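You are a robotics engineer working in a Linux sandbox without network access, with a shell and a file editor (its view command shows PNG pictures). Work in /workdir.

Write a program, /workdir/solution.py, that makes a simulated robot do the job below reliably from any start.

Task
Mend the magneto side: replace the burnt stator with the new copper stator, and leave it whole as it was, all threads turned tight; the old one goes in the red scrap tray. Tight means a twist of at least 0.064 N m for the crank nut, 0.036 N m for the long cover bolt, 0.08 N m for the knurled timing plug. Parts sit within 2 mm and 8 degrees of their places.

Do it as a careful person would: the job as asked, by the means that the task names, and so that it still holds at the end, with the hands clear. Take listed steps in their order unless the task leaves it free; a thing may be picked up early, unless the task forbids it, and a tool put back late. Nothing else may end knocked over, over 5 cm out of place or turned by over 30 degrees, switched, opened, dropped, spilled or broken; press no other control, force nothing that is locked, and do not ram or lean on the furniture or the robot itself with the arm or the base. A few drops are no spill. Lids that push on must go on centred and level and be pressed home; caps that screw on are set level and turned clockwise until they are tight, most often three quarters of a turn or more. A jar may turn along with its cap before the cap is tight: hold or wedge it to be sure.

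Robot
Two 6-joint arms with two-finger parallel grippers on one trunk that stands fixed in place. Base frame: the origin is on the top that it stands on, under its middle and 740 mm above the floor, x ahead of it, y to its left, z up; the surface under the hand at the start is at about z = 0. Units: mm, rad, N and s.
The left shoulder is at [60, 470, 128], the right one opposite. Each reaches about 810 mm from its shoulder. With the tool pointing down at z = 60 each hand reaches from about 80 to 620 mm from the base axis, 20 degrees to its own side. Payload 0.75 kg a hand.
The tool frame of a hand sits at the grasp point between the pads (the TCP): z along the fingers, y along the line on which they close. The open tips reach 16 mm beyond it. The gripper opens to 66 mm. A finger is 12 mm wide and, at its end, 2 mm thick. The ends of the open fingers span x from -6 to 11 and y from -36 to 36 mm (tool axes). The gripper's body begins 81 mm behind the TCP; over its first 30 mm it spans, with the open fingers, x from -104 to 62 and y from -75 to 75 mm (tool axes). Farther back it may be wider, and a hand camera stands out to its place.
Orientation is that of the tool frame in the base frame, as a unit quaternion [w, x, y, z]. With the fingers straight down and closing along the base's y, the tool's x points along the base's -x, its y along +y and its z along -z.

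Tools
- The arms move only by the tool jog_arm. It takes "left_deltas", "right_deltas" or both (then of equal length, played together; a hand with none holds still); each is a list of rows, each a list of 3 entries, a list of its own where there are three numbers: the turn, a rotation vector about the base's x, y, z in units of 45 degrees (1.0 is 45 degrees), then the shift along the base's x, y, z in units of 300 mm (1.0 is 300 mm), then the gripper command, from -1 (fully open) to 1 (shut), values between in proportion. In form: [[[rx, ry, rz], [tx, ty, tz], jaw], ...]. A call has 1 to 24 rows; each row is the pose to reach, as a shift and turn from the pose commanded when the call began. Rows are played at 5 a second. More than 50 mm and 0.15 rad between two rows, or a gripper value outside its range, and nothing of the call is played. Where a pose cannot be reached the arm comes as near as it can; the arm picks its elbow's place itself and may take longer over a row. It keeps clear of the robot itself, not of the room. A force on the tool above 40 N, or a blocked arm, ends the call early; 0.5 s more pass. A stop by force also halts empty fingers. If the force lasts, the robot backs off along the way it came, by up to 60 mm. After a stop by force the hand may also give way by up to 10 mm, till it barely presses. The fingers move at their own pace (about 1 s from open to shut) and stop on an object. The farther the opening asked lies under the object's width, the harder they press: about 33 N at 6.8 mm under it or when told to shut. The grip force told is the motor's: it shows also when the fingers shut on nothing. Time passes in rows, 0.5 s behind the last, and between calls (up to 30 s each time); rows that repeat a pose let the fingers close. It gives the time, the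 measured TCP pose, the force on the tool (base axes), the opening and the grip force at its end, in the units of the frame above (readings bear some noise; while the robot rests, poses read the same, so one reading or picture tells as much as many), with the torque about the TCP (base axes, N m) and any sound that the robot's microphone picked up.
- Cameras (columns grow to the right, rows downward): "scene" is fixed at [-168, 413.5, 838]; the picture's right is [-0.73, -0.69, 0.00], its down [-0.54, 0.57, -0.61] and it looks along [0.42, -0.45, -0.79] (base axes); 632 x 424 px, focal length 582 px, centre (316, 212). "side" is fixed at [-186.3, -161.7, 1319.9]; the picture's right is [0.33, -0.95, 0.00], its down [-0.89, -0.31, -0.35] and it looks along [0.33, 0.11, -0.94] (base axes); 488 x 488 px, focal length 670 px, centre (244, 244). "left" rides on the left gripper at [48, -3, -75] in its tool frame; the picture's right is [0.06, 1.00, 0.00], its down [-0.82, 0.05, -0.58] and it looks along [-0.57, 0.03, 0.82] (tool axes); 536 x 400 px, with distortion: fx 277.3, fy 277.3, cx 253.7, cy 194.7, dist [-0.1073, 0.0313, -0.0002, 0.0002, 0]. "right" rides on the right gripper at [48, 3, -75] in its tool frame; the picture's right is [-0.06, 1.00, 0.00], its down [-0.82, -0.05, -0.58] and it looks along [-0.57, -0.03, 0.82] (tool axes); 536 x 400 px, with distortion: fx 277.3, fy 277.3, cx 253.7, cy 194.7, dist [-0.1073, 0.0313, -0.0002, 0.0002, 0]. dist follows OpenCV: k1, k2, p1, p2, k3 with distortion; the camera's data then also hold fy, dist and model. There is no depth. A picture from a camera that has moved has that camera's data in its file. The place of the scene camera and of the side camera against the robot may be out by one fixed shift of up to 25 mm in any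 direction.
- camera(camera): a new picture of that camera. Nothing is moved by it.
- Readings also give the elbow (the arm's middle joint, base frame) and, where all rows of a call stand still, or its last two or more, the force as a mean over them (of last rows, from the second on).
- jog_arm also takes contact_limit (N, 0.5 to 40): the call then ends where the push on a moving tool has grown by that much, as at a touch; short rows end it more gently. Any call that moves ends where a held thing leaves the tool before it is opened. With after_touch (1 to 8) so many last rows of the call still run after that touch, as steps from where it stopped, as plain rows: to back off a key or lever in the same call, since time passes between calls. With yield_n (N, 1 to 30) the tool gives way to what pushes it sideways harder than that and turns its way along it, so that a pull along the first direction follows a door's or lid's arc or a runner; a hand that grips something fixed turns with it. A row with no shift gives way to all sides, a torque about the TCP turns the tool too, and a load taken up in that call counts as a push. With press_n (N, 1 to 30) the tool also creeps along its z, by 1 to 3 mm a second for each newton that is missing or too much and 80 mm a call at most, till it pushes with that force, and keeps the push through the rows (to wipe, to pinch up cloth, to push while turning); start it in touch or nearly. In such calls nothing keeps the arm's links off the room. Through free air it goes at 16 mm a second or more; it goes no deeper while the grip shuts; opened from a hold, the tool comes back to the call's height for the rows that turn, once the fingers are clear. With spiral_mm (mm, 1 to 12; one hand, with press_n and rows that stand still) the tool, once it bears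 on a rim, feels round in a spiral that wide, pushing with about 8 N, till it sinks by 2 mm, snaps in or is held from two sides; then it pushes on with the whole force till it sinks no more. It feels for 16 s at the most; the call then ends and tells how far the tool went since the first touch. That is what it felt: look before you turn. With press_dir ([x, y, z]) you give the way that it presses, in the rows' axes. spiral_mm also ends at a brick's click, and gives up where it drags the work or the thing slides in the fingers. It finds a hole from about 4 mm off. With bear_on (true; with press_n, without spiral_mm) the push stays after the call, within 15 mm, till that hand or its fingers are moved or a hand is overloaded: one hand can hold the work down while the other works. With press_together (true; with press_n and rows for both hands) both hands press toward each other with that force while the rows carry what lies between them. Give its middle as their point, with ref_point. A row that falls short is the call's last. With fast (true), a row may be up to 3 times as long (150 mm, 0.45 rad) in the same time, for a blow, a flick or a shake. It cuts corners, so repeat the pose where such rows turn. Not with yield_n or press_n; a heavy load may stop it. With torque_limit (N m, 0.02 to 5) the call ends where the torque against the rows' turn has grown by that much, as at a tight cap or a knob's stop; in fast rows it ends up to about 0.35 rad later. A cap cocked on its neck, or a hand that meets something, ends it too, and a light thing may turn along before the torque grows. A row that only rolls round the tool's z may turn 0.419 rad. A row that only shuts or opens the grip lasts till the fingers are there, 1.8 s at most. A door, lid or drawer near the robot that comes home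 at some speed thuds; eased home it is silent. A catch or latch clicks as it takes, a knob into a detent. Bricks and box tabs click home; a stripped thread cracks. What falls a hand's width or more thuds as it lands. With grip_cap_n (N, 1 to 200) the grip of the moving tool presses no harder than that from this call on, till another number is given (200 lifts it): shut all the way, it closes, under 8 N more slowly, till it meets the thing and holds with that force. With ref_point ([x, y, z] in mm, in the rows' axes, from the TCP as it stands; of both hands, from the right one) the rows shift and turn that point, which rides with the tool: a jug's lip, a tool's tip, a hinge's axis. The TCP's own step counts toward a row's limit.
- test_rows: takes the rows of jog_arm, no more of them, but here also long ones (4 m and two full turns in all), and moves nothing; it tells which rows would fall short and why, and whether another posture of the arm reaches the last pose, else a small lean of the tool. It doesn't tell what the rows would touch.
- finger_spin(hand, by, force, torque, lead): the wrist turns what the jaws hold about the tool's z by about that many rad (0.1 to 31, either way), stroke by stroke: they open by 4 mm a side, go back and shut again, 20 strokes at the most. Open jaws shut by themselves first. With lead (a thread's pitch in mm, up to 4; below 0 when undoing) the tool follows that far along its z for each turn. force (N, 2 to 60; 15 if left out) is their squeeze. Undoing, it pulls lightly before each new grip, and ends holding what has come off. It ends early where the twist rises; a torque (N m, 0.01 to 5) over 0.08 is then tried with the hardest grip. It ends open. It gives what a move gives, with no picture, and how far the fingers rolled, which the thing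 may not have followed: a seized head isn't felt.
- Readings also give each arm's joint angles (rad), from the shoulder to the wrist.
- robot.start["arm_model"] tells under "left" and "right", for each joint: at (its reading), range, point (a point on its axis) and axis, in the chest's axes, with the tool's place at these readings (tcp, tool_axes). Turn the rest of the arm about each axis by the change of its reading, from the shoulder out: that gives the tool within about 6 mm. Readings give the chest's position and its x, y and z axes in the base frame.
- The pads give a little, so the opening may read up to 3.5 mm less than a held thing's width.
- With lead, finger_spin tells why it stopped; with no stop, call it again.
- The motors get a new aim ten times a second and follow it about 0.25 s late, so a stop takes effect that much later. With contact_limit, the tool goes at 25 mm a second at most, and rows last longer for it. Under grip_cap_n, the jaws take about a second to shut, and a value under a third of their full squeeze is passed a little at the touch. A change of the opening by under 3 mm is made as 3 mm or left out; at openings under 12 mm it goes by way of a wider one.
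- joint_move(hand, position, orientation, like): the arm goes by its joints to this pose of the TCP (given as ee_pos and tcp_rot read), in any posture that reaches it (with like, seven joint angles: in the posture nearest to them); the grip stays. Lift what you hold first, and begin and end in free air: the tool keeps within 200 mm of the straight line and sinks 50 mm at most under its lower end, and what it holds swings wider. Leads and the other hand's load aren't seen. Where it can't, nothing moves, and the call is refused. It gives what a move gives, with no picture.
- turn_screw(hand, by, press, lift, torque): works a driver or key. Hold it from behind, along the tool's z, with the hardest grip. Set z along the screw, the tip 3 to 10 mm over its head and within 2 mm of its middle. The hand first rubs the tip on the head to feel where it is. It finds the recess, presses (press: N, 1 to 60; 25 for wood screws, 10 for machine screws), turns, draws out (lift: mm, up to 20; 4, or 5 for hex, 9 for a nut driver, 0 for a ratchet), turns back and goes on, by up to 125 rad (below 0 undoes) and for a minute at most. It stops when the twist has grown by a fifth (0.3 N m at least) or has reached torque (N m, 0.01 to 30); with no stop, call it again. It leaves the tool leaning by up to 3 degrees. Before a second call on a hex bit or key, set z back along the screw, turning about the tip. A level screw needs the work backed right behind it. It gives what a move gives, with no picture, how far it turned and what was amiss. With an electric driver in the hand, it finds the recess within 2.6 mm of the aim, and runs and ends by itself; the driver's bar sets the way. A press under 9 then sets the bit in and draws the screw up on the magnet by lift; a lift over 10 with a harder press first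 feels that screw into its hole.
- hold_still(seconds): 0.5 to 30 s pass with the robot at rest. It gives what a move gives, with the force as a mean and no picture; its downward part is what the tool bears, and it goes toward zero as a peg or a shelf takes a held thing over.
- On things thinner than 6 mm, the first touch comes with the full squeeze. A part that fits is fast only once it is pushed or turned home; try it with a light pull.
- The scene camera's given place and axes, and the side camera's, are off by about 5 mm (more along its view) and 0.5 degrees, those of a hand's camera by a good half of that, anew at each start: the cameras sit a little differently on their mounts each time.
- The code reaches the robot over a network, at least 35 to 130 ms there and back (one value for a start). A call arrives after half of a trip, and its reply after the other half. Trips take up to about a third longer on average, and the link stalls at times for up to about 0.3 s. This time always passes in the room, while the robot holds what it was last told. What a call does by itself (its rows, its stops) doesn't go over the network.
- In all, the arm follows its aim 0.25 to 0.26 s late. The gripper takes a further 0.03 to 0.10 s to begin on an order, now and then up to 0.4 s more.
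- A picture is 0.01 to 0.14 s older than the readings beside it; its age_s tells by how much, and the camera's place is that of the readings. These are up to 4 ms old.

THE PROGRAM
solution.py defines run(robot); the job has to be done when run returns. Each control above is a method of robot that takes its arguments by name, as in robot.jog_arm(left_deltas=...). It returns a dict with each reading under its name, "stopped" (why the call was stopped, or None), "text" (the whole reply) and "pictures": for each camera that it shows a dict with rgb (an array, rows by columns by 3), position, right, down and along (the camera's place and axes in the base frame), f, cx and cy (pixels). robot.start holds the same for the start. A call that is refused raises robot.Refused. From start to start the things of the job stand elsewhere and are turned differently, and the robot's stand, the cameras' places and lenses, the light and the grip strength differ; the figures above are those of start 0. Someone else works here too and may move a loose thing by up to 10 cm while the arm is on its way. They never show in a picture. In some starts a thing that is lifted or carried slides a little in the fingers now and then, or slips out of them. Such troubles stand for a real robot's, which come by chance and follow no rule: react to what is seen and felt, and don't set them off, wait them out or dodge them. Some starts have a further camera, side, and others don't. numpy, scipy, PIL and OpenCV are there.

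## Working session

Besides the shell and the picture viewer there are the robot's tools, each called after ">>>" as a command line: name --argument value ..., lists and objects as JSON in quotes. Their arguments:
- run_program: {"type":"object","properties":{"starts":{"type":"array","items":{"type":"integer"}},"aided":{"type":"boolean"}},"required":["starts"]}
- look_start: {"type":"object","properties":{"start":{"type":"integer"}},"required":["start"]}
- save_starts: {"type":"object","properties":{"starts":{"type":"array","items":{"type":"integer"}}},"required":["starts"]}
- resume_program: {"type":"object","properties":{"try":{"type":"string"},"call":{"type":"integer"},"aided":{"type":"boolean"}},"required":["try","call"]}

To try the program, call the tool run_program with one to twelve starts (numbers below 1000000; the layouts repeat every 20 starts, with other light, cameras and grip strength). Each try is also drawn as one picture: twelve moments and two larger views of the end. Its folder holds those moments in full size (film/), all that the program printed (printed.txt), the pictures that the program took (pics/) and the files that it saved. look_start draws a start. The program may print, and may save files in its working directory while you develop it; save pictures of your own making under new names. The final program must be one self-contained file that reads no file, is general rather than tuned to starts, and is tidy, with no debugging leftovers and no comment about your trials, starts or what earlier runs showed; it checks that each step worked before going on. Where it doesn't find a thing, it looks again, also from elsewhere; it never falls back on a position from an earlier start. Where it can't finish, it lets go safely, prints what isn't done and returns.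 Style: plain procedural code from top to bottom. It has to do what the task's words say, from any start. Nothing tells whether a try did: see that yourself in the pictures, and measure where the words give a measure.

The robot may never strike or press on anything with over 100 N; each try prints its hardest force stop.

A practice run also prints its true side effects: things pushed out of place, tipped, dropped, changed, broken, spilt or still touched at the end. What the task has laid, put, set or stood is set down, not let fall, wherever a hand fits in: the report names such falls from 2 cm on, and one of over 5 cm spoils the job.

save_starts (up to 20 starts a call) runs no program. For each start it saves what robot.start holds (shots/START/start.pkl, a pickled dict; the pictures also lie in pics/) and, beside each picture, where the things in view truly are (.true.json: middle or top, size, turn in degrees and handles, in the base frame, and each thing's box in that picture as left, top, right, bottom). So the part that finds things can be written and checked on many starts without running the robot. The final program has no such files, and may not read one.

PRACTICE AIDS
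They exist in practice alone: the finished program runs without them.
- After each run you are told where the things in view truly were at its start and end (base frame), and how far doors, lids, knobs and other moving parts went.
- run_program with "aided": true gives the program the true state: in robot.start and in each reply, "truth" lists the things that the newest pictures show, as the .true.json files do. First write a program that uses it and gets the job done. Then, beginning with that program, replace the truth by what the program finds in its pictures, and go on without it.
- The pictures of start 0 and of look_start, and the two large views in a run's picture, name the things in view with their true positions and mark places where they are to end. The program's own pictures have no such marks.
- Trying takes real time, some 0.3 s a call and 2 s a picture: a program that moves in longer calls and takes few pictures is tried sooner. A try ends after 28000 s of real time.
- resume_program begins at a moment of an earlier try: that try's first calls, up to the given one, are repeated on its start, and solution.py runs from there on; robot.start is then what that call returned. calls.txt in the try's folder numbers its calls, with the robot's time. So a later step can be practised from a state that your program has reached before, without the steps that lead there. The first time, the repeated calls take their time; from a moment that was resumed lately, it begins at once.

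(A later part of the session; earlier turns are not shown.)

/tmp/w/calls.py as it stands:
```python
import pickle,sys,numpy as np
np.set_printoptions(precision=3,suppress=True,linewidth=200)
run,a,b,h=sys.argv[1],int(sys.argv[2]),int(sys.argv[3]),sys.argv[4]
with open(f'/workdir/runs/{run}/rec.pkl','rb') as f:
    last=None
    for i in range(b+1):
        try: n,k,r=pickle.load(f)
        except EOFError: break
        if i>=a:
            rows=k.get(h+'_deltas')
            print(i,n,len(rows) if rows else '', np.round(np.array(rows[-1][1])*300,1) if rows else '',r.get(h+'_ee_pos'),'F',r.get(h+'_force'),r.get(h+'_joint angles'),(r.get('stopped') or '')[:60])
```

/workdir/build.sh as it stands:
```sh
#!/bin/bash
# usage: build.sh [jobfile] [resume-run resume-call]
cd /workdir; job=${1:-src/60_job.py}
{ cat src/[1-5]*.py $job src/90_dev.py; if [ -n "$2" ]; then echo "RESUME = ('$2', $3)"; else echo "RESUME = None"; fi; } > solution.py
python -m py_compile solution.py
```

```bash
cd /workdir; grep -H "LOST the \(cover\|washer\|crank nut\|copper stator\|burnt stator\) left" runs/0[4-9]*/log.txt | grep -v "^runs/0\(8[6-9]\|9[01]\)" | grep -v "runs/04[0-2]" | cut -c6-170 | while read l; do d=${l%%/*}; echo "$l | $(tail -1 runs/$d/printed.txt | cut -c1-50)"; done | grep -v "^0\(5[6-9]\|6[0-6]\)" | head -50
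```

```text
043_start200/log.txt:[401 692] LOST the washer left the fingers [-45.32  84.66 133.19] T[-4, 24, 90] y26 t33 | 
043_start202/log.txt:[320 564] LOST the cover left the fingers [ 73.19 182.05 219.67] T[71, 189, 50] y-59 t13 | 
043_start202/log.txt:[376 646] LOST the cover left the fingers [199.81 199.2  220.23] T[179, 177, 34] y6 t0 | 
043_start202/log.txt:[542 906] LOST the washer left the fingers [-66.03  61.18 136.59] T[-14, 22, 85] y13 t7 | 
043_start203/log.txt:[378 653] LOST the washer left the fingers [ 106.45 -218.41  134.93] T[96, -197, 2] y-5 t0 | 
043_start203/log.txt:[440 731] LOST the washer left the fingers [ 105.63 -216.65  133.01] T[86, -185, 2] y-6 t0 | 
043_start203/log.txt:[511 824] LOST the washer left the fingers [  0.93   4.01 136.61] T[-7, -29, 85] y168 t174 | 
043_start205/log.txt:[381 645] LOST the washer left the fingers [-102.66  110.66  135.35] T[-63, 70, 52] y-6 t0 | 
043_start205/log.txt:[509 852] LOST the washer left the fingers [-124.02  132.78  134.09] T[-108, 117, 2] y-51 t0 | 
043_start205/log.txt:[567 918] LOST the washer left the fingers [-124.96  131.96  134.45] T[-85, 91, 2] y-51 t0 | 
043_start205/log.txt:[623 984] LOST the washer left the fingers [-125.05  132.65  134.26] T[-89, 95, 2] y-51 t0 | 
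043_start205/log.txt:[739 1137] LOST the crank nut left the fingers [-93.93  37.05 136.96] T[-24, 27, 88] y155 t180 | 
043_start207/log.txt:[411 714] LOST the washer left the fingers [   5.75 -237.6   134.23] T[-43, -212, 2] y124 t180 | 
043_start207/log.txt:[466 779] LOST the washer left the fingers [   3.85 -135.85  133.82] T[5, -89, 52] y108 t0 | 
043_start210/log.txt:[394 701] LOST the washer left the fingers [-94.62 -35.59 133.43] T[-16, -16, 90] y-5 t33 | 
044_start200/log.txt:[295 519] LOST the cover left the fingers [ 64.8   95.98 221.37] T[-57, 147, 64] y-43 t23 | 
044_start200/log.txt:[350 608] LOST the cover left the fingers [ 27.02  38.38 224.28] T[0, 8, 94] y0 t0 | 
044_start200/log.txt:[372 648] LOST the cover left the fingers [  2.19  -5.03 175.61] T[-2, 8, 94] y0 t0 | 
044_start200/log.txt:[395 689] LOST the cover left the fingers [  1.32  -4.71 180.81] T[-1, 9, 94] y0 t0 | 
044_start200/log.txt:[414 723] LOST the cover left the fingers [  1.59  -3.66 171.49] T[-1, 8, 94] y0 t0 | 
044_start200/log.txt:[436 762] LOST the cover left the fingers [  0.58  -5.3  177.  ] T[-1, 8, 94] y0 t0 | 
044_start200/log.txt:[458 799] LOST the cover left the fingers [  1.68  -4.37 174.24] T[0, 8, 94] y0 t0 | 
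044_start200/log.txt:[479 838] LOST the cover left the fingers [  0.66  -3.35 178.68] T[0, 9, 94] y0 t0 | 
044_start200/log.txt:[498 871] LOST the cover left the fingers [  2.37  -3.68 172.52] T[-1, 8, 94] y0 t0 | 
044_start200/log.txt:[523 916] LOST the cover left the fingers [  0.94  -5.22 182.69] T[0, 9, 94] y0 t0 | 
044_start200/log.txt:[542 952] LOST the cover left the fingers [  1.39  -4.74 183.13] T[-2, 9, 94] y0 t0 | 
044_start200/log.txt:[567 993] LOST the cover left the fingers [  1.7   -3.1  171.67] T[0, 9, 94] y0 t0 | 
044_start200/log.txt:[586 1027] LOST the cover left the fingers [  3.43  -4.16 174.1 ] T[-1, 8, 94] y0 t0 | 
044_start202/log.txt:[426 740] LOST the washer left the fingers [-85.66  82.6  135.52] T[-67, 92, 2] y-87 t0 | 
044_start203/log.txt:[383 656] LOST the washer left the fingers [ 35.02 -59.45 133.2 ] T[-34, 22, 84] y-17 t180 | 
044_start203/log.txt:[557 929] LOST the washer left the fingers [ 32.41 -58.91 132.16] T[11, -30, 85] y-160 t175 | 
044_start203/log.txt:[682 1103] LOST the washer left the fingers [ 48.23 -89.05 133.98] T[8, -39, 84] y70 t0 | 
044_start203/log.txt:[757 1220] LOST the crank nut left the fingers [   4.34 -100.54  133.26] T[-4, -32, 89] y54 t173 | 
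044_start203/log.txt:[930 1498] LOST the crank nut left the fingers [   3.19 -102.64  135.85] T[1, -36, 88] y-175 t0 | 
044_start205/log.txt:[390 659] LOST the washer left the fingers [-104.43  110.17  134.27] T[-58, 65, 52] y-5 t0 | 
044_start205/log.txt:[690 1144] LOST the washer left the fingers [-40.46  43.43 133.81] T[0, 0, 96] y-27 t0 | 
044_start205/log.txt:[740 1204] LOST the washer left the fingers [-81.25  86.41 134.19] T[-55, 14, 57] y103 t153 | 
044_start205/log.txt:[956 1522] LOST the crank nut left the fingers [-96.48  35.45 136.35] T[-31, 48, 60] y-53 t90 | 
044_start207/log.txt:[389 683] LOST the washer left the fingers [   3.59 -134.31  133.76] T[2, -55, 52] y-10 t0 | 
044_start210/log.txt:[381 679] LOST the washer left the fingers [-94.05 -36.65 134.13] T[-26, 6, 85] y49 t7 | 
044_start210/log.txt:[647 1084] LOST the washer left the fingers [-90.12 -36.87 135.8 ] T[-26, -51, 57] y-102 t153 | 
047_start304/log.txt:[596 934] LOST the washer left the fingers [-50.3   71.85 134.52] T[-72, 118, 2] y26 t0 | The stator is replaced and the engine is whole aga
047_start309/log.txt:[439 742] LOST the burnt stator left the fingers [ -0.05  -6.04 111.43] T[0, 0, 67] y0 t0 | The stator is replaced and the engine is whole aga
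047_start317/log.txt:[361 636] LOST the washer left the fingers [-75.12 -46.96 135.69] T[-23, -26, 84] y-39 t0 | Stopped because the washer has fallen where the ha
047_start317/log.txt:[614 1020] LOST the washer left the fingers [-105.92  -85.72   88.08] T[-97, -78, 2] y-11 t0 | Stopped because the washer has fallen where the ha
047_start317/log.txt:[659 1096] LOST the washer left the fingers [-106.39  -77.24   86.87] T[-94, -73, 2] y27 t0 | Stopped because the washer has fallen where the ha
048_start317/log.txt:[361 636] LOST the washer left the fingers [-75.12 -46.96 135.69] T[-23, -26, 84] y-39 t0 | 
050_start1005/log.txt:[375 646] LOST the washer left the fingers [147.28 330.1   32.31] T[153, 335, 2] y-1 t0 | The stator is replaced and the engine is whole aga
067_start2007/log.txt:[361 648] LOST the washer left the fingers [  12.26 -237.44   32.09] T[13, -237, 2] y-11 t0 | The stator is replaced and the engine is whole aga
080_start549/log.txt:[474 828] LOST the burnt stator left the fingers [  0.    -5.34 109.53] T[0, 0, 67] y-1 t0 | The stator is replaced and the engine is whole aga
```

```bash
cd /workdir; ./build.sh; df -h /workdir | tail -1; du -sh runs
```

```text
/dev/vda        252G   30G   53G  36% /
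24G	runs
```

>>> run_program --starts '[630,631,632,633,634,635,636,637,638,639,640,641]' --aided true

```text
start 630: the program ran to its end; ended at 1681 s after 1031 calls; force stops 0; side effects: none; picture: runs/097_start630/film.png
truly, at the start (base frame, mm): small sprocket middle [270.0, -172.0, 69.0], turned -90.0 degrees; domed magneto cover middle [244.0, -31.0, 94.0], turned -90.0 degrees; neutral switch middle [200.0, -165.0, 64.0], turned -90.0 degrees; copper stator middle [198.0, -254.0, 9.0], turned 174.0 degrees; sprocket collar middle [270.0, -172.0, 81.0], turned -90.0 degrees; long cover bolt middle [316.0, -78.0, 88.0], turned -90.0 degrees; long cover bolt middle [242.0, 40.0, 88.0], turned -90.0 degrees; long cover bolt middle [177.0, -82.0, 88.0], turned -90.0 degrees; knurled timing plug middle [245.0, -40.0, 130.0], turned -90.0 degrees; mag scrap top [165.0, 220.0, 4.0], turned -85.0 degrees; leaflet middle [501.0, -140.0, 133.0], turned -102.0 degrees; red scrap tray middle [165.0, 220.0, 11.0], turned -85.0 degrees
truly, at the end (base frame, mm): small sprocket middle [270.0, -172.0, 69.0], turned -90.0 degrees; domed magneto cover middle [245.0, -31.0, 94.0], turned -90.0 degrees; neutral switch middle [200.0, -165.0, 64.0], turned -90.0 degrees; copper stator middle [245.0, -40.0, 66.0], turned -90.0 degrees; sprocket collar middle [270.0, -172.0, 81.0], turned -90.0 degrees; long cover bolt middle [316.0, -78.0, 88.0], turned 85.0 degrees; long cover bolt middle [242.0, 40.0, 88.0], turned 86.0 degrees; long cover bolt middle [177.0, -82.0, 88.0], turned 96.0 degrees; knurled timing plug middle [246.0, -40.0, 130.0], turned -90.0 degrees; burnt stator middle [158.0, 220.0, 12.0], turned -90.0 degrees; mag scrap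 top [165.0, 220.0, 4.0], turned -85.0 degrees; red scrap tray middle [165.0, 220.0, 11.0], turned -85.0 degrees
The stator is replaced and the engine is whole again.

start 631: the program ran to its end; ended at 1937 s after 1236 calls; force stops 0; side effects: none; picture: runs/097_start631/film.png
truly, at the start (base frame, mm): small sprocket middle [220.0, -122.0, 69.0], turned -90.0 degrees; domed magneto cover middle [194.0, 19.0, 94.0], turned -90.0 degrees; neutral switch middle [150.0, -115.0, 64.0], turned -90.0 degrees; copper stator middle [113.0, -267.0, 8.0], turned -42.0 degrees; sprocket collar middle [220.0, -122.0, 81.0], turned -90.0 degrees; long cover bolt middle [266.0, -27.0, 88.0], turned -90.0 degrees; long cover bolt middle [192.0, 90.0, 88.0], turned -90.0 degrees; long cover bolt middle [127.0, -32.0, 88.0], turned -90.0 degrees; knurled timing plug middle [195.0, 10.0, 130.0], turned -90.0 degrees; mag scrap top [115.0, 236.0, 4.0], turned -104.0 degrees; leaflet middle [449.0, 65.0, 133.0], turned -86.0 degrees; red scrap tray middle [115.0, 236.0, 11.0], turned -104.0 degrees
truly, at the end (base frame, mm): small sprocket middle [220.0, -122.0, 69.0], turned -90.0 degrees; domed magneto cover middle [194.0, 19.0, 94.0], turned -90.0 degrees; neutral switch middle [150.0, -115.0, 64.0], turned -90.0 degrees; copper stator middle [195.0, 10.0, 66.0], turned -90.0 degrees; sprocket collar middle [220.0, -122.0, 81.0], turned -90.0 degrees; long cover bolt middle [266.0, -27.0, 88.0], turned 51.0 degrees; long cover bolt middle [192.0, 90.0, 88.0], turned 77.0 degrees; long cover bolt middle [127.0, -32.0, 88.0], turned 136.0 degrees; knurled timing plug middle [195.0, 10.0, 130.0], turned -90.0 degrees; burnt stator middle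 [118.0, 232.0, 12.0], turned -90.0 degrees; mag scrap top [115.0, 236.0, 4.0], turned -104.0 degrees; red scrap tray middle [115.0, 236.0, 11.0], turned -104.0 degrees
The stator is replaced and the engine is whole again.

start 632: the program ran to its end; ended at 1650 s after 940 calls; force stops 0; side effects: none; picture: runs/097_start632/film.png
truly, at the start (base frame, mm): small sprocket middle [270.0, -172.0, 69.0], turned -90.0 degrees; domed magneto cover middle [244.0, -31.0, 94.0], turned -90.0 degrees; neutral switch middle [200.0, -165.0, 64.0], turned -90.0 degrees; copper stator middle [77.0, -273.0, 8.0], turned -135.0 degrees; sprocket collar middle [270.0, -172.0, 81.0], turned -90.0 degrees; long cover bolt middle [316.0, -77.0, 88.0], turned -90.0 degrees; long cover bolt middle [242.0, 40.0, 88.0], turned -90.0 degrees; long cover bolt middle [177.0, -82.0, 88.0], turned -90.0 degrees; knurled timing plug middle [245.0, -40.0, 130.0], turned -90.0 degrees; mag scrap top [218.0, 167.0, 4.0], turned -70.0 degrees; leaflet middle [543.0, -57.0, 133.0], turned -94.0 degrees; red scrap tray middle [218.0, 167.0, 11.0], turned -70.0 degrees
truly, at the end (base frame, mm): small sprocket middle [270.0, -172.0, 69.0], turned -90.0 degrees; domed magneto cover middle [244.0, -32.0, 94.0], turned -90.0 degrees; neutral switch middle [200.0, -165.0, 64.0], turned -90.0 degrees; copper stator middle [245.0, -40.0, 66.0], turned -90.0 degrees; sprocket collar middle [270.0, -172.0, 81.0], turned -90.0 degrees; long cover bolt middle [316.0, -77.0, 88.0], turned 43.0 degrees; long cover bolt middle [242.0, 40.0, 88.0], turned 80.0 degrees; long cover bolt middle [177.0, -82.0, 88.0], turned 90.0 degrees; knurled timing plug middle [245.0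, -41.0, 130.0], turned -90.0 degrees; burnt stator middle [217.0, 165.0, 12.0], turned -90.0 degrees; mag scrap top [218.0, 167.0, 4.0], turned -70.0 degrees; red scrap tray middle [218.0, 167.0, 11.0], turned -70.0 degrees
The stator is replaced and the engine is whole again.

start 633: the program ran to its end; ended at 1734 s after 1010 calls; force stops 0; side effects: none; picture: runs/097_start633/film.png
truly, at the start (base frame, mm): small sprocket middle [220.0, -122.0, 69.0], turned -90.0 degrees; domed magneto cover middle [194.0, 19.0, 94.0], turned -90.0 degrees; neutral switch middle [150.0, -115.0, 64.0], turned -90.0 degrees; copper stator middle [139.0, -290.0, 8.0], turned -44.0 degrees; sprocket collar middle [220.0, -122.0, 81.0], turned -90.0 degrees; long cover bolt middle [266.0, -27.0, 88.0], turned -90.0 degrees; long cover bolt middle [192.0, 90.0, 88.0], turned -90.0 degrees; long cover bolt middle [127.0, -32.0, 88.0], turned -90.0 degrees; knurled timing plug middle [195.0, 10.0, 130.0], turned -90.0 degrees; mag scrap top [283.0, 243.0, 4.0], turned -87.0 degrees; leaflet middle [444.0, -108.0, 133.0], turned -77.0 degrees; red scrap tray middle [283.0, 243.0, 11.0], turned -87.0 degrees
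truly, at the end (base frame, mm): small sprocket middle [220.0, -122.0, 69.0], turned -90.0 degrees; domed magneto cover middle [195.0, 19.0, 94.0], turned -90.0 degrees; neutral switch middle [150.0, -115.0, 64.0], turned -90.0 degrees; copper stator middle [195.0, 10.0, 66.0], turned -90.0 degrees; sprocket collar middle [220.0, -122.0, 81.0], turned -90.0 degrees; long cover bolt middle [266.0, -27.0, 88.0], turned 93.0 degrees; long cover bolt middle [192.0, 90.0, 88.0], turned 77.0 degrees; long cover bolt middle [127.0, -32.0, 88.0], turned -108.0 degrees; knurled timing plug middle [196.0, 10.0, 130.0], turned -90.0 degrees; burnt stator middle [287.0, 240.0, 12.0], turned -90.0 degrees; mag scrap top [283.0, 243.0, 4.0], turned -87.0 degrees; red scrap tray middle [283.0, 243.0, 11.0], turned -87.0 degrees
Trying again, because the washer left the fingers.
The stator is replaced and the engine is whole again.

start 634: the program ran to its end; ended at 1664 s after 981 calls; force stops 0; side effects: none; picture: runs/097_start634/film.png
truly, at the start (base frame, mm): small sprocket middle [270.0, -72.0, 69.0], turned -90.0 degrees; domed magneto cover middle [244.0, 69.0, 94.0], turned -90.0 degrees; neutral switch middle [200.0, -65.0, 64.0], turned -90.0 degrees; copper stator middle [122.0, -194.0, 8.0], turned -21.0 degrees; sprocket collar middle [270.0, -72.0, 81.0], turned -90.0 degrees; long cover bolt middle [316.0, 22.0, 88.0], turned -90.0 degrees; long cover bolt middle [242.0, 140.0, 88.0], turned -90.0 degrees; long cover bolt middle [177.0, 18.0, 88.0], turned -90.0 degrees; knurled timing plug middle [245.0, 60.0, 130.0], turned -90.0 degrees; mag scrap top [189.0, 297.0, 4.0], turned -72.0 degrees; red scrap tray middle [189.0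, 297.0, 11.0], turned -72.0 degrees; leaflet middle [494.0, 50.0, 133.0], turned -94.0 degrees
truly, at the end (base frame, mm): small sprocket middle [270.0, -72.0, 69.0], turned -90.0 degrees; domed magneto cover middle [244.0, 69.0, 94.0], turned -90.0 degrees; neutral switch middle [200.0, -65.0, 64.0], turned -90.0 degrees; copper stator middle [245.0, 60.0, 66.0], turned -90.0 degrees; sprocket collar middle [270.0, -72.0, 81.0], turned -90.0 degrees; long cover bolt middle [316.0, 22.0, 88.0], turned 47.0 degrees; long cover bolt middle [242.0, 140.0, 88.0], turned 92.0 degrees; long cover bolt middle [177.0, 18.0, 88.0], turned 80.0 degrees; knurled timing plug middle [245.0, 60.0, 130.0], turned -90.0 degrees; burnt stator middle [190.0, 292.0, 12.0], turned -92.0 degrees; mag scrap top [189.0, 297.0, 4.0], turned -72.0 degrees; red scrap tray middle [189.0, 297.0, 11.0], turned -72.0 degrees
The stator is replaced and the engine is whole again.

start 635: the program ran to its end; ended at 1729 s after 1076 calls; force stops 1, the hardest at 46 N; side effects: none; picture: runs/097_start635/film.png
truly, at the start (base frame, mm): small sprocket middle [220.0, -72.0, 69.0], turned -90.0 degrees; domed magneto cover middle [194.0, 69.0, 94.0], turned -90.0 degrees; neutral switch middle [150.0, -65.0, 64.0], turned -90.0 degrees; copper stator middle [99.0, -218.0, 8.0], turned 17.0 degrees; sprocket collar middle [220.0, -72.0, 81.0], turned -90.0 degrees; long cover bolt middle [266.0, 22.0, 88.0], turned -90.0 degrees; long cover bolt middle [192.0, 140.0, 88.0], turned -90.0 degrees; long cover bolt middle [127.0, 18.0, 88.0], turned -90.0 degrees; knurled timing plug middle [195.0, 60.0, 130.0], turned -90.0 degrees; mag scrap top [223.0, 324.0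, 4.0], turned -96.0 degrees; leaflet middle [402.0, 12.0, 133.0], turned -86.0 degrees; red scrap tray middle [223.0, 324.0, 11.0], turned -96.0 degrees
truly, at the end (base frame, mm): small sprocket middle [220.0, -72.0, 69.0], turned -90.0 degrees; domed magneto cover middle [194.0, 68.0, 94.0], turned -90.0 degrees; neutral switch middle [150.0, -65.0, 64.0], turned -90.0 degrees; copper stator middle [195.0, 60.0, 66.0], turned -90.0 degrees; sprocket collar middle [220.0, -72.0, 81.0], turned -90.0 degrees; long cover bolt middle [266.0, 22.0, 88.0], turned 19.0 degrees; long cover bolt middle [192.0, 140.0, 88.0], turned 77.0 degrees; long cover bolt middle [127.0, 18.0, 88.0], turned -10.0 degrees; knurled timing plug middle [195.0, 60.0, 130.0], turned -90.0 degrees; mag scrap top [223.0, 324.0, 4.0], turned -96.0 degrees; red scrap tray middle [223.0, 324.0, 11.0], turned -96.0 degrees
The stator is replaced and the engine is whole again.

start 636: the program ran to its end; ended at 1675 s after 1002 calls; force stops 0; side effects: none; picture: runs/097_start636/film.png
truly, at the start (base frame, mm): small sprocket middle [270.0, -72.0, 69.0], turned -90.0 degrees; domed magneto cover middle [244.0, 69.0, 94.0], turned -90.0 degrees; neutral switch middle [200.0, -65.0, 64.0], turned -90.0 degrees; copper stator middle [61.0, -233.0, 8.0], turned 158.0 degrees; sprocket collar middle [270.0, -72.0, 81.0], turned -90.0 degrees; long cover bolt middle [316.0, 22.0, 88.0], turned -90.0 degrees; long cover bolt middle [242.0, 140.0, 88.0], turned -90.0 degrees; long cover bolt middle [177.0, 18.0, 88.0], turned -90.0 degrees; knurled timing plug middle [245.0, 60.0, 130.0], turned -90.0 degrees; mag scrap top [210.0, 274.0, 4.0], turned -95.0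 degrees; red scrap tray middle [210.0, 274.0, 11.0], turned -95.0 degrees; leaflet middle [513.0, -98.0, 133.0], turned -88.0 degrees
truly, at the end (base frame, mm): small sprocket middle [270.0, -72.0, 69.0], turned -90.0 degrees; domed magneto cover middle [244.0, 68.0, 94.0], turned -90.0 degrees; neutral switch middle [200.0, -65.0, 64.0], turned -90.0 degrees; copper stator middle [245.0, 60.0, 66.0], turned -90.0 degrees; sprocket collar middle [270.0, -72.0, 81.0], turned -90.0 degrees; long cover bolt middle [316.0, 22.0, 88.0], turned 83.0 degrees; long cover bolt middle [242.0, 140.0, 88.0], turned 83.0 degrees; long cover bolt middle [177.0, 18.0, 88.0], turned 71.0 degrees; knurled timing plug middle [245.0, 60.0, 130.0], turned -90.0 degrees; burnt stator middle [212.0, 271.0, 12.0], turned -89.0 degrees; mag scrap top [210.0, 274.0, 4.0], turned -95.0 degrees; red scrap tray middle [210.0, 274.0, 11.0], turned -95.0 degrees
The stator is replaced and the engine is whole again.

start 637: the program ran to its end; ended at 1702 s after 1014 calls; force stops 0; side effects: none; picture: runs/097_start637/film.png
truly, at the start (base frame, mm): small sprocket middle [220.0, -172.0, 69.0], turned -90.0 degrees; domed magneto cover middle [194.0, -31.0, 94.0], turned -90.0 degrees; neutral switch middle [150.0, -165.0, 64.0], turned -90.0 degrees; copper stator middle [97.0, -286.0, 8.0], turned 107.0 degrees; sprocket collar middle [220.0, -172.0, 81.0], turned -90.0 degrees; long cover bolt middle [266.0, -78.0, 88.0], turned -90.0 degrees; long cover bolt middle [192.0, 40.0, 88.0], turned -90.0 degrees; long cover bolt middle [127.0, -82.0, 88.0], turned -90.0 degrees; knurled timing plug middle [195.0, -40.0, 130.0], turned -90.0 degrees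; mag scrap top [205.0, 167.0, 4.0], turned -91.0 degrees; leaflet middle [441.0, -168.0, 133.0], turned -81.0 degrees
truly, at the end (base frame, mm): small sprocket middle [220.0, -172.0, 69.0], turned -90.0 degrees; domed magneto cover middle [194.0, -32.0, 94.0], turned -90.0 degrees; neutral switch middle [150.0, -165.0, 64.0], turned -90.0 degrees; copper stator middle [195.0, -40.0, 66.0], turned -90.0 degrees; sprocket collar middle [220.0, -172.0, 81.0], turned -90.0 degrees; long cover bolt middle [266.0, -78.0, 88.0], turned 96.0 degrees; long cover bolt middle [192.0, 40.0, 88.0], turned 75.0 degrees; long cover bolt middle [127.0, -82.0, 88.0], turned 110.0 degrees; knurled timing plug middle [195.0, -41.0, 130.0], turned -90.0 degrees; burnt stator middle [206.0, 169.0, 12.0], turned -91.0 degrees; mag scrap top [205.0, 167.0, 4.0], turned -91.0 degrees; leaflet middle [441.0, -168.0, 133.0], turned -81.0 degrees; red scrap tray middle [205.0, 167.0, 11.0], turned -91.0 degrees
The stator is replaced and the engine is whole again.

start 638: the program ran to its end; ended at 1727 s after 1025 calls; force stops 0; side effects: none; picture: runs/097_start638/film.png
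truly, at the start (base frame, mm): small sprocket middle [220.0, -122.0, 69.0], turned -90.0 degrees; domed magneto cover middle [194.0, 19.0, 94.0], turned -90.0 degrees; neutral switch middle [150.0, -115.0, 64.0], turned -90.0 degrees; copper stator middle [83.0, -246.0, 8.0], turned -126.0 degrees; sprocket collar middle [220.0, -122.0, 81.0], turned -90.0 degrees; long cover bolt middle [266.0, -28.0, 88.0], turned -90.0 degrees; long cover bolt middle [192.0, 90.0, 88.0], turned -90.0 degrees; long cover bolt middle [127.0, -32.0, 88.0], turned -90.0 degrees; knurled timing plug middle [195.0, 10.0, 130.0], turned -90.0 degrees; mag scrap top [161.0, 240.0, 4.0], turned -109.0 degrees; leaflet middle [483.0, 63.0, 133.0], turned -98.0 degrees; red scrap tray middle [161.0, 240.0, 11.0], turned -109.0 degrees
truly, at the end (base frame, mm): small sprocket middle [220.0, -122.0, 69.0], turned -90.0 degrees; domed magneto cover middle [194.0, 18.0, 94.0], turned -90.0 degrees; neutral switch middle [150.0, -115.0, 64.0], turned -90.0 degrees; copper stator middle [195.0, 10.0, 66.0], turned -90.0 degrees; sprocket collar middle [220.0, -122.0, 81.0], turned -90.0 degrees; long cover bolt middle [266.0, -28.0, 88.0], turned 91.0 degrees; long cover bolt middle [192.0, 90.0, 88.0], turned 71.0 degrees; long cover bolt middle [127.0, -32.0, 88.0], turned -109.0 degrees; knurled timing plug middle [195.0, 9.0, 130.0], turned -90.0 degrees; burnt stator middle [162.0, 237.0, 12.0], turned -89.0 degrees; mag scrap top [161.0, 240.0, 4.0], turned -109.0 degrees; red scrap tray middle [161.0, 240.0, 11.0], turned -109.0 degrees
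The stator is replaced and the engine is whole again.

start 639: the program ran to its end; ended at 1710 s after 1004 calls; force stops 0; side effects: none; picture: runs/097_start639/film.png
truly, at the start (base frame, mm): small sprocket middle [220.0, -122.0, 69.0], turned -90.0 degrees; domed magneto cover middle [194.0, 19.0, 94.0], turned -90.0 degrees; neutral switch middle [150.0, -115.0, 64.0], turned -90.0 degrees; copper stator middle [91.0, -296.0, 8.0], turned 107.0 degrees; sprocket collar middle [220.0, -122.0, 81.0], turned -90.0 degrees; long cover bolt middle [266.0, -28.0, 88.0], turned -90.0 degrees; long cover bolt middle [192.0, 90.0, 88.0], turned -90.0 degrees; long cover bolt middle [127.0, -32.0, 88.0], turned -90.0 degrees; knurled timing plug middle [195.0, 10.0, 130.0], turned -90.0 degrees; mag scrap top [169.0, 278.0, 4.0], turned -76.0 degrees; leaflet middle [479.0, -59.0, 133.0], turned -95.0 degrees; red scrap tray middle [169.0, 278.0, 11.0], turned -76.0 degrees
truly, at the end (base frame, mm): small sprocket middle [220.0, -122.0, 69.0], turned -90.0 degrees; domed magneto cover middle [194.0, 19.0, 94.0], turned -90.0 degrees; neutral switch middle [150.0, -115.0, 64.0], turned -90.0 degrees; copper stator middle [195.0, 10.0, 66.0], turned -90.0 degrees; sprocket collar middle [220.0, -122.0, 81.0], turned -90.0 degrees; long cover bolt middle [266.0, -28.0, 88.0], turned 100.0 degrees; long cover bolt middle [192.0, 90.0, 88.0], turned 81.0 degrees; long cover bolt middle [127.0, -32.0, 88.0], turned -74.0 degrees; knurled timing plug middle [195.0, 10.0, 130.0], turned -90.0 degrees; burnt stator middle [167.0, 276.0, 12.0], turned -91.0 degrees; mag scrap top [169.0, 278.0, 4.0], turned -76.0 degrees; red scrap tray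 middle [169.0, 278.0, 11.0], turned -76.0 degrees
The stator is replaced and the engine is whole again.

start 640: the program ran to its end; ended at 1581 s after 926 calls; force stops 0; side effects: none; picture: runs/097_start640/film.png
truly, at the start (base frame, mm): small sprocket middle [270.0, -72.0, 69.0], turned -90.0 degrees; domed magneto cover middle [244.0, 69.0, 94.0], turned -90.0 degrees; neutral switch middle [200.0, -65.0, 64.0], turned -90.0 degrees; copper stator middle [178.0, -263.0, 8.0], turned -18.0 degrees; sprocket collar middle [270.0, -72.0, 81.0], turned -90.0 degrees; long cover bolt middle [316.0, 22.0, 88.0], turned -90.0 degrees; long cover bolt middle [242.0, 140.0, 88.0], turned -90.0 degrees; long cover bolt middle [177.0, 18.0, 88.0], turned -90.0 degrees; knurled timing plug middle [245.0, 60.0, 130.0], turned -90.0 degrees; mag scrap top [314.0, 249.0, 4.0], turned -108.0 degrees; red scrap tray middle [314.0, 249.0, 11.0], turned -108.0 degrees; leaflet middle [530.0, -85.0, 133.0], turned -80.0 degrees
truly, at the end (base frame, mm): small sprocket middle [270.0, -72.0, 69.0], turned -90.0 degrees; domed magneto cover middle [244.0, 69.0, 94.0], turned -90.0 degrees; neutral switch middle [200.0, -65.0, 64.0], turned -90.0 degrees; copper stator middle [245.0, 60.0, 66.0], turned -90.0 degrees; sprocket collar middle [270.0, -72.0, 81.0], turned -90.0 degrees; long cover bolt middle [316.0, 22.0, 88.0], turned 86.0 degrees; long cover bolt middle [242.0, 140.0, 88.0], turned 85.0 degrees; long cover bolt middle [177.0, 18.0, 88.0], turned 74.0 degrees; knurled timing plug middle [244.0, 60.0, 130.0], turned -90.0 degrees; mag scrap top [314.0, 249.0, 4.0], turned -108.0 degrees; red scrap tray middle [314.0, 249.0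, 11.0], turned -108.0 degrees
The stator is replaced and the engine is whole again.

start 641: the program ran to its end; ended at 1579 s after 944 calls; force stops 0; side effects: none; picture: runs/097_start641/film.png
truly, at the start (base frame, mm): small sprocket middle [270.0, -72.0, 69.0], turned -90.0 degrees; domed magneto cover middle [244.0, 69.0, 94.0], turned -90.0 degrees; neutral switch middle [200.0, -65.0, 64.0], turned -90.0 degrees; copper stator middle [101.0, -218.0, 8.0], turned -178.0 degrees; sprocket collar middle [270.0, -72.0, 81.0], turned -90.0 degrees; long cover bolt middle [316.0, 22.0, 88.0], turned -90.0 degrees; long cover bolt middle [242.0, 140.0, 88.0], turned -90.0 degrees; long cover bolt middle [177.0, 18.0, 88.0], turned -90.0 degrees; knurled timing plug middle [245.0, 60.0, 130.0], turned -90.0 degrees; mag scrap top [315.0, 306.0, 4.0], turned -82.0 degrees; leaflet middle [475.0, -77.0, 133.0], turned -83.0 degrees; red scrap tray middle [315.0, 306.0, 11.0], turned -82.0 degrees
truly, at the end (base frame, mm): small sprocket middle [270.0, -72.0, 69.0], turned -90.0 degrees; domed magneto cover middle [245.0, 68.0, 94.0], turned -90.0 degrees; neutral switch middle [200.0, -65.0, 64.0], turned -90.0 degrees; copper stator middle [245.0, 60.0, 66.0], turned -90.0 degrees; sprocket collar middle [270.0, -72.0, 81.0], turned -90.0 degrees; long cover bolt middle [316.0, 22.0, 88.0], turned 88.0 degrees; long cover bolt middle [242.0, 140.0, 88.0], turned 86.0 degrees; long cover bolt middle [177.0, 18.0, 88.0], turned 71.0 degrees; knurled timing plug middle [245.0, 60.0, 130.0], turned -90.0 degrees; burnt stator middle [317.0, 306.0, 12.0], turned -91.0 degrees; mag scrap top [315.0, 306.0, 4.0], turned -82.0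 degrees; red scrap tray middle [315.0, 306.0, 11.0], turned -82.0 degrees
The stator is replaced and the engine is whole again.
```

```bash
cd /workdir; grep -H "LOST\|STOP\|MISS\|STUCK\|REFUSED\|out of reach\|thud" runs/097_*/log.txt runs/094_*/log.txt | cut -c6-200 | head -30; grep -B6 -A6 "STOP.*force\|STOP.* N" runs/097_start635/log.txt | cut -c1-200; python /tmp/w/cov3.py 'runs/097_*'; grep -h "down burnt" runs/097_start635/log.txt runs/097_start640/log.txt
```

```text
097_start631/log.txt:[997 1566] MISS cover bolt 12.1 [-65.36 -44.44 137.1 ] [-69.4  -41.13 140.92]
097_start633/log.txt:[606 1030] STOP stopped in row 9 (left hand): the held thing left the tool; the commanded pose is now the measured one
097_start633/log.txt:[607 1031] LOST the washer left the fingers [  0.9   -3.74 134.89] T[0, 5, 105] y-48 t72
097_start635/log.txt:[528 852] STOP stopped in row 3 (right hand): the force on the tool passed its limit at 46 N (the readings are from after the
097_start641/log.txt:[783 1303] STOP stopped in row 4 (left hand): the held thing left the tool; the commanded pose is now the measured one
094_start603/log.txt:[394 678] STOP stopped in row 7 (right hand): the held thing left the tool; the commanded pose is now the measured one
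094_start603/log.txt:[395 679] LOST the flywheel left the fingers [ 101.09 -196.15  167.66] T[256, -284, 19] y-66 t180
094_start603/log.txt:[431 776] STUCK the flywheel has fallen where the hand cannot get at it Traceback (most recent call last):
094_start607/log.txt:[698 1116] LOST the crank nut does not go into its place as it is held [-247.63  -91.57   52.86] T[-245, -95, 6] y120 t0
094_start608/log.txt:[486 813] LOST the copper stator does not go into its place as it is held [ -83.68 -311.     54.08] T[-89, -303, 8] y1 t0
094_start608/log.txt:[554 907] STOP stopped in row 5 (left hand): the held thing left the tool; the commanded pose is now the measured one
094_start608/log.txt:[555 908] LOST the flywheel left the fingers [-233.96   67.92   94.43] T[-232, 75, 19] y2 t0
[514 832] sight right 7 123 0.9 [0.16 0.4  0.04] [-0.08 -0.02 -0.08]
[518 838]  guess copper stator [ -95.72 -278.52    0.34] 106.2 t 0 0.78 0.78 168 True
[518 838] found copper stator [ -95.72 -278.52    0.34] 106.2 t 0 T[-96, -278, 8] y107 t0
[518 838]  grip [-0.17 -0.05 -0.98] -74 0.2
[522 846]  again [0.78 0.28 0.4 ] 106.7 t 0 0.8 0.8
[527 851]  again [-0.02 -0.07 -0.05] 106.8 t 0 0.7 0.69
[528 852] STOP stopped in row 3 (right hand): the force on the tool passed its limit at 46 N (the readings are from after the
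[536 863]  guess copper stator [ -95.6  -278.49    0.58] 106.3 t 0 0.8 0.8 173 True
[536 863] found copper stator [ -95.6  -278.49    0.58] 106.3 t 0 T[-97, -278, 8] y107 t0
[536 863]  grip [-0.13  0.12 -0.98] 46 0.2
[539 870]  again [0.65 0.63 0.22] 106.4 t 0 0.77 0.77
[542 872]  again [ 0.38 -0.01  0.08] 106.3 t 0 0.73 0.71
[565 908] shut copper stator 57.4 [ -89.41 -278.52   21.58] T[-96, -277, 8] y106 t0
630 r -180 true [-0.33 -0.   -0.21] belief [ 0.57 -0.32 -0.02] err [-0.9   0.32 -0.19] worst 0.6 calls 0 [-3, 2, 0]
631 r -180 true [-0.25 -0.25 -0.01] belief [ 0.16 -0.23 -0.08] err [-0.41 -0.02  0.07] worst 0.4 calls 0 [1, 1, 15]
632 r 180 true [-0.25 -0.   -0.21] belief [ 0.2   0.12 -0.01] err [-0.45 -0.12 -0.2 ] worst 0.5 calls 0 [0, -10, -41]
633 l 15 true [0.25 0.25 0.23] belief [ 0.26 -0.2  -0.07] err [-0.01  0.45  0.3 ] worst 0.7 calls 0 [0, -2, -1]
634 l -180 true [-0.5  -0.   -0.34] belief [0.18 0.17 0.06] err [-0.68 -0.17 -0.4 ] worst 0.9 calls 0 [0, 5, -1]
635 l 30 true [-0.25  1.   -0.21] belief [ 0.52  0.18 -0.29] err [-0.77  0.82  0.08] worst 1.3 calls 0 [-10, -17, -7]
636 l -180 true [-0.5  -0.    0.02] belief [0.21 0.24 0.01] err [-0.71 -0.24  0.01] worst 0.5 calls 0 [0, 0, 0]
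637 r 150 true [ 0.  -0.  -0.1] belief [ 0.18 -0.13 -0.33] err [-0.18  0.13  0.23] worst 0.1 calls 0 [-1, 0, 1]
638 r 180 true [-0.25 -0.25  0.21] belief [ 0.02 -0.03 -0.08] err [-0.27 -0.22  0.29] worst 0.6 calls 0 [-1, 1, 1]
639 l -180 true [0.   0.25 0.11] belief [0.26 0.32 0.06] err [-0.26 -0.07  0.05] worst 0.4 calls 0 [0, -2, 3]
640 l -180 true [-0.5  -0.   -0.34] belief [-0.02 -0.1  -0.  ] err [-0.48  0.1  -0.34] worst 0.9 calls 0 [-4, 0, -4]
641 l 165 true [ 0.25 -0.    0.02] belief [ 0.28 -0.31  0.05] err [-0.03  0.31 -0.03] worst 0.3 calls 0 [0, 0, -1]
mean [-0.19  0.08 -0.07  0.24 -0.02 -0.06 -0.43  0.11 -0.01  0.59  0.  ]
sd   [0.26 0.31 0.19 0.16 0.21 0.12 0.28 0.3  0.22 0.3  0.  ]
[501 811] down burnt stator -1.2 T[32, 260, 12] y0 t0
[435 756] down burnt stator -0.8 T[67, 184, 12] y0 t0
```

```bash
cd /workdir; python /tmp/w/calls.py 097_start635 519 531 right | cut -c1-190; python /tmp/w/calls.py 097_start635 540 566 right | cut -c1-150;  grep -A12 "== tighten the cover" runs/097_start631/log.txt | cut -c1-200;  python /tmp/w/calls.py 097_start631 975 1000 right | cut -c1-160
```

```text
519 jog_arm 20 [10.4 23.4 -7.5] [107.4, -207.4, 177.3] F [-2.9, -7.8, -6.0] [1.335, -0.258, 0.0, 2.019, 0.077, 1.426, -2.105] 
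520 jog_arm 1 [-0.5 -1.  -0.4] [107.4, -207.3, 177.4] F [-1.5, -1.2, -1.0] [1.335, -0.257, 0.0, 2.019, 0.077, 1.426, -2.103] 
521 jog_arm 6 [  -1.4   -0.6 -112. ] [107.3, -206.4, 67.8] F [2.0, 4.9, 3.1] [1.33, -0.106, 0.0, 2.264, 0.099, 1.037, -2.178] 
522 camera   None F None None 
523 jog_arm 1 [0. 0. 0.] [107.3, -206.6, 67.7] F [0.1, 4.2, 3.5] [1.33, -0.106, 0.0, 2.264, 0.099, 1.037, -2.178] 
524 jog_arm 4 [ -6.4  -0.8 -34.2] [101.7, -208.2, 33.3] F [0.3, -1.7, 3.7] [1.346, -0.033, 0.0, 2.323, 0.113, 0.909, -2.194] 
525 jog_arm 4 [1.  1.6 2.4] [101.1, -209.3, 33.4] F [0.5, -4.7, -1.7] [1.347, -0.033, 0.0, 2.323, 0.113, 0.915, -2.194] 
526 jog_arm 4 [-0.3  0.   0. ] [100.1, -209.0, 33.5] F [-0.1, -2.3, -3.6] [1.351, -0.033, 0.0, 2.323, 0.113, 0.916, -2.194] 
527 camera   None F None None 
528 jog_arm 3 [ -3.6  -2.3 -17.4] [100.7, -207.5, 27.2] F [-0.1, -0.6, 5.1] [1.351, -0.019, 0.0, 2.334, 0.115, 0.878, -2.176] stopped in row 3 (right hand): the force on the tool passed 
529 joint_move   [100.7, -207.5, 27.3] F [-1.4, -5.0, -1.8] [1.351, -0.019, 0.0, 2.334, 0.115, 0.88, -2.176] 
530 jog_arm 1 [0. 0. 0.] [100.7, -207.5, 27.4] F [-2.0, -4.1, -2.0] [1.351, -0.019, 0.0, 2.334, 0.115, 0.88, -2.176] 
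531 jog_arm 4 [ 6.2  0.6 42.5] [104.3, -206.2, 66.7] F [-0.6, 0.8, -5.8] [1.34, -0.105, 0.0, 2.267, 0.098, 1.033, -2.178] 
540 jog_arm 1 [0. 0. 0.] [107.9, -214.7, 67.8] F [-1.2, -2.5, 1.3] [1.311, -0.236, 0.0, 2.403, 0.126, 0.86, 1.96] 
541 jog_arm 3 [ -5.3   5.5 -34.4] [103.3, -210.1, 34.7] F [-0.3, -2.6, 3.8] [1.332, -0.138, 0.0, 2.445, 0.15, 0.726, 1.944] 
542 camera   None F None None 
543 jog_arm 3 [ -2.1   2.  -14.8] [101.9, -206.3, 19.1] F [1.1, 3.6, 4.8] [1.337, -0.087, 0.0, 2.459, 0.169, 0.653, 1.922] 
544 jog_arm 4 [0.6 1.7 2.2] [101.5, -207.1, 19.1] F [-0.3, -0.9, -3.7] [1.337, -0.087, 0.0, 2.459, 0.169, 0.656, 1.925] 
545 jog_arm 4 [-0.1 -0.3 -0. ] [101.4, -207.1, 19.2] F [-0.2, 0.7, -3.5] [1.337, -0.087, 0.0, 2.459, 0.169, 0.658, 1.925] 
546 jog_arm 4 [-0.3  0.2  0.1] [101.4, -207.1, 19.2] F [0.2, -0.8, -2.2] [1.337, -0.087, 0.0, 2.459, 0.169, 0.658, 1.925] 
547 jog_arm 4 [-0.1  0.1  0.1] [100.7, -207.0, 19.2] F [1.2, 2.5, -4.0] [1.34, -0.087, 0.0, 2.459, 0.169, 0.658, 1.929] 
548 jog_arm 4 [-0.   0.1  0.1] [101.2, -206.9, 19.3] F [1.8, 2.2, -1.0] [1.333, -0.087, 0.0, 2.459, 0.178, 0.658, 1.913] 
549 jog_arm 4 [ 0.6 -0.1  0. ] [101.4, -207.2, 19.1] F [1.6, 3.6, -0.4] [1.337, -0.087, 0.0, 2.461, 0.171, 0.656, 1.922] 
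550 jog_arm 4 [-0.   0.5 -0.2] [101.4, -207.2, 19.2] F [-0.2, -3.8, -1.2] [1.337, -0.087, 0.0, 2.461, 0.171, 0.656, 1.92] 
551 jog_arm 4 [-0.  -0.2  0. ] [101.4, -207.0, 19.3] F [-1.2, -2.0, -2.5] [1.337, -0.087, 0.0, 2.459, 0.171, 0.656, 1.92] 
552 jog_arm 4 [-0.  -0.2  0.1] [101.4, -206.9, 19.4] F [-0.6, -2.1, -2.1] [1.337, -0.087, 0.0, 2.459, 0.171, 0.658, 1.92] 
553 jog_arm 4 [-0.1  0.2 -0. ] [101.4, -207.0, 19.5] F [-0.5, 0.4, -2.4] [1.337, -0.087, 0.0, 2.459, 0.171, 0.658, 1.92] 
554 jog_arm 4 [-0.1 -0.4 -0.9] [101.5, -206.9, 19.3] F [1.2, 0.5, 2.4] [1.337, -0.087, 0.0, 2.459, 0.171, 0.656, 1.92] 
555 jog_arm 4 [-0.   0.1  0.6] [101.4, -207.0, 19.3] F [0.1, 1.1, -0.3] [1.337, -0.087, 0.0, 2.459, 0.171, 0.656, 1.92] 
556 jog_arm 3 [-0.1 -1.   0. ] [101.4, -207.2, 19.3] F [0.2, 2.2, -3.2] [1.337, -0.087, 0.0, 2.461, 0.171, 0.656, 1.92] 
557 jog_arm 4 [0.4 0.9 0.3] [101.4, -207.2, 19.3] F [-0.1, 1.7, -1.1] [1.337, -0.089, 0.0, 2.461, 0.171, 0.656, 1.92] 
558 jog_arm 4 [-0.3 -0.3 -0.6] [101.4, -207.1, 19.2] F [0.3, 0.0, -0.5] [1.337, -0.089, 0.0, 2.461, 0.171, 0.654, 1.92] 
559 jog_arm 4 [0.1 0.1 0.6] [101.4, -207.1, 19.2] F [-0.2, -0.1, -0.1] [1.337, -0.089, 0.0, 2.461, 0.171, 0.654, 1.92] 
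560 jog_arm 4 [-0.1 -0.3 -0. ] [101.4, -207.1, 19.2] F [-0.1, 0.8, -0.5] [1.337, -0.089, 0.0, 2.461, 0.171, 0.656, 1.92] 
561 jog_arm 4 [-0.2 -0.2 -0.7] [101.4, -207.3, 19.1] F [0.4, 2.9, -0.4] [1.337, -0.089, 0.0, 2.461, 0.171, 0.654, 1.92] 
562 jog_arm 4 [0.2 0.1 0.6] [101.4, -207.5, 19.1] F [0.3, 1.5, -3.3] [1.337, -0.089, 0.0, 2.461, 0.171, 0.656, 1.92] 
563 jog_arm 4 [ 0.  -0.1  0. ] [101.4, -207.5, 19.2] F [1.0, 2.7, -3.6] [1.337, -0.089, 0.0, 2.461, 0.169, 0.656, 1.927] 
564 jog_arm 4 [-0.4 -0.2 -0.6] [101.3, -207.6, 19.1] F [1.9, 5.6, 0.0] [1.337, -0.089, 0.0, 2.461, 0.169, 0.656, 1.929] 
565 jog_arm 1 [0. 0. 0.] [100.9, -207.5, 19.3] F [-0.5, 1.3, 0.7] [1.339, -0.089, 0.0, 2.461, 0.171, 0.656, 1.927] 
566 camera   None F None None 
[852 1321] == tighten the cover bolts
[857 1330] sight left 9 134 0.84 [0.25 0.74 0.12] [-0.1   0.15 -0.1 ]
[928 1468]  twist 0.12 0.09 9.0 86.69
[929 1469]  twist 0.2 0.13 9.0 86.59
[930 1470] tight cover bolt left 0.3 T[71, -37, 94] y-151 t0 T[-3, 80, 88] y167 t0 T[-68, -42, 94] y-126 t0
[939 1486] sight right 14 130 0.92 [-0.08 -0.    0.02] [-0.11 -0.07  0.04]
[997 1566] MISS cover bolt 12.1 [-65.36 -44.44 137.1 ] [-69.4  -41.13 140.92]
[1003 1572] sight right 15 137 0.93 [ 0.04 -0.14  0.16] [-0.01  0.01 -0.01]
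[1149 1794]  twist 0.1 0.06 9.0 129.31
[1150 1794]  twist 0.13 0.07 9.0 129.73
[1151 1795]  twist 0.15 0.08 9.0 130.17
[1152 1796] tight cover bolt left 0.7 T[71, -37, 94] y-151 t0 T[-3, 80, 88] y167 t0 T[-68, -42, 88] y-134 t0
[1159 1804] sight right 16 71 0.85 [0.18 0.51 0.11] [ 0.01  0.06 -0.01]
975 jog_arm 4 [ 0.1  0.4 -0.2] [124.1, -33.4, 139.5] F [0.7, 4.9, 2.1] [1.424, 0.307, 0.0, 1.454, 0.002, 1.386, -0.974] 
976 jog_arm 4 [-1.3  0.5 -0.4] [123.8, -33.2, 139.3] F [0.8, 0.7, -1.1] [1.424, 0.309, 0.0, 1.454, 0.002, 1.384, -0.97] 
977 jog_arm 4 [-0.3  0.3 -0.2] [122.9, -32.2, 138.3] F [0.8, -0.6, -2.4] [1.424, 0.312, 0.0, 1.45, 0.005, 1.386, -0.977] 
978 jog_arm 4 [0.6 0.3 3.8] [123.4, -31.8, 140.3] F [-0.2, 3.7, -1.8] [1.424, 0.312, 0.0, 1.443, 0.005, 1.389, -0.977] 
979 jog_arm 4 [-0.1 -1.3 -2.2] [123.3, -32.7, 138.7] F [1.5, 11.6, 2.2] [1.424, 0.312, 0.0, 1.45, 0.005, 1.386, -0.977] 
980 jog_arm 4 [-0.4 -0.1  0.4] [123.3, -32.9, 138.7] F [2.7, 12.8, 2.0] [1.424, 0.311, 0.0, 1.45, 0.005, 1.386, -0.977] 
981 jog_arm 1 [0. 0. 0.] [125.2, -31.2, 138.7] F [3.2, 14.6, 0.9] [1.422, 0.311, 0.0, 1.452, 0.002, 1.375, -0.976] 
982 jog_arm 10 [0. 0. 0.] [126.3, -32.5, 138.2] F [2.8, 11.4, 0.4] [1.417, 0.311, 0.0, 1.452, 0.007, 1.381, 2.688] 
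983 jog_arm 1 [0. 0. 0.] [123.7, -32.7, 138.5] F [0.8, 6.4, -1.5] [1.424, 0.311, 0.0, 1.452, 0.007, 1.384, 2.695] 
984 jog_arm 10 [0. 0. 0.] [122.3, -32.8, 138.5] F [1.9, 5.7, -1.2] [1.426, 0.311, 0.0, 1.452, 0.007, 1.386, -1.096] 
985 jog_arm 4 [ 1.1  0.7 -1.7] [124.1, -31.8, 138.3] F [0.3, 0.4, -0.8] [1.426, 0.311, 0.0, 1.452, -0.002, 1.379, -0.976] 
986 jog_arm 4 [-0.1 -0.  -0.2] [124.1, -32.0, 138.4] F [-1.4, -4.7, -2.8] [1.426, 0.311, 0.0, 1.452, -0.002, 1.379, -0.976] 
987 jog_arm 4 [-0.1 -0.  -0.1] [123.5, -31.6, 138.6] F [-0.4, 2.1, -0.3] [1.426, 0.311, 0.0, 1.452, 0.002, 1.377, -0.974] 
988 jog_arm 4 [ 0.1 -0.1 -0.1] [123.6, -31.7, 138.6] F [-0.5, 5.5, 1.8] [1.426, 0.311, 0.0, 1.452, 0.002, 1.377, -0.974] 
989 jog_arm 4 [ 0.1 -0.1 -0.1] [123.0, -31.4, 138.6] F [0.4, 6.6, 2.1] [1.426, 0.316, 0.0, 1.445, 0.005, 1.388, -0.974] 
990 jog_arm 4 [0.3 0.8 5. ] [123.1, -30.8, 140.4] F [2.2, 10.6, 0.7] [1.426, 0.311, 0.0, 1.445, 0.005, 1.384, -0.97] 
991 jog_arm 4 [ 0.1 -1.1 -3.2] [122.7, -32.4, 137.6] F [1.4, 8.9, 1.1] [1.426, 0.311, 0.0, 1.456, 0.005, 1.381, -0.972] 
992 jog_arm 4 [ 0.1 -0.7 -1.7] [123.1, -32.3, 136.3] F [0.8, 8.3, -0.2] [1.426, 0.311, 0.0, 1.459, 0.005, 1.374, -0.972] 
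993 jog_arm 4 [ 0.2 -0.6 -0.6] [124.1, -32.7, 136.3] F [1.3, 8.7, 0.1] [1.422, 0.311, 0.0, 1.459, 0.005, 1.374, -0.976] 
994 jog_arm 4 [-0.9  0.3 -0.1] [123.8, -33.3, 136.2] F [1.7, 11.0, 0.2] [1.422, 0.311, 0.0, 1.461, 0.005, 1.377, -0.976] 
995 jog_arm 4 [-0.1  0.1 -0.2] [123.8, -34.1, 136.4] F [0.4, 0.0, -1.4] [1.422, 0.311, 0.0, 1.461, 0.005, 1.379, -0.976] 
996 jog_arm 4 [ 0.2  0.1 -0.1] [123.8, -34.0, 136.7] F [-0.7, -2.4, -1.2] [1.422, 0.311, 0.0, 1.459, 0.005, 1.381, -0.976] 
997 jog_arm 1 [0. 0. 0.] [128.5, -33.7, 136.7] F [-0.2, -7.6, -1.0] [1.415, 0.311, 0.0, 1.459, 0.0, 1.377, -0.972] 
998 jog_arm 1 [0. 0. 0.] [125.4, -35.3, 136.9] F [-1.0, -6.8, -2.6] [1.421, 0.311, 0.0, 1.457, 0.0, 1.388, -0.972] 
999 jog_arm 4 [ 1.1 -3.6 38.9] [125.5, -37.4, 172.7] F [0.6, -3.2, -4.4] [1.422, 0.283, 0.0, 1.379, -0.003, 1.491, -0.972] 
1000 jog_arm 3 [0. 0. 0.] [125.3, -37.3, 172.9] F [1.1, 6.8, 0.8] [1.422, 0.283, 0.0, 1.379, -0.003, 1.491, -0.007] 
```

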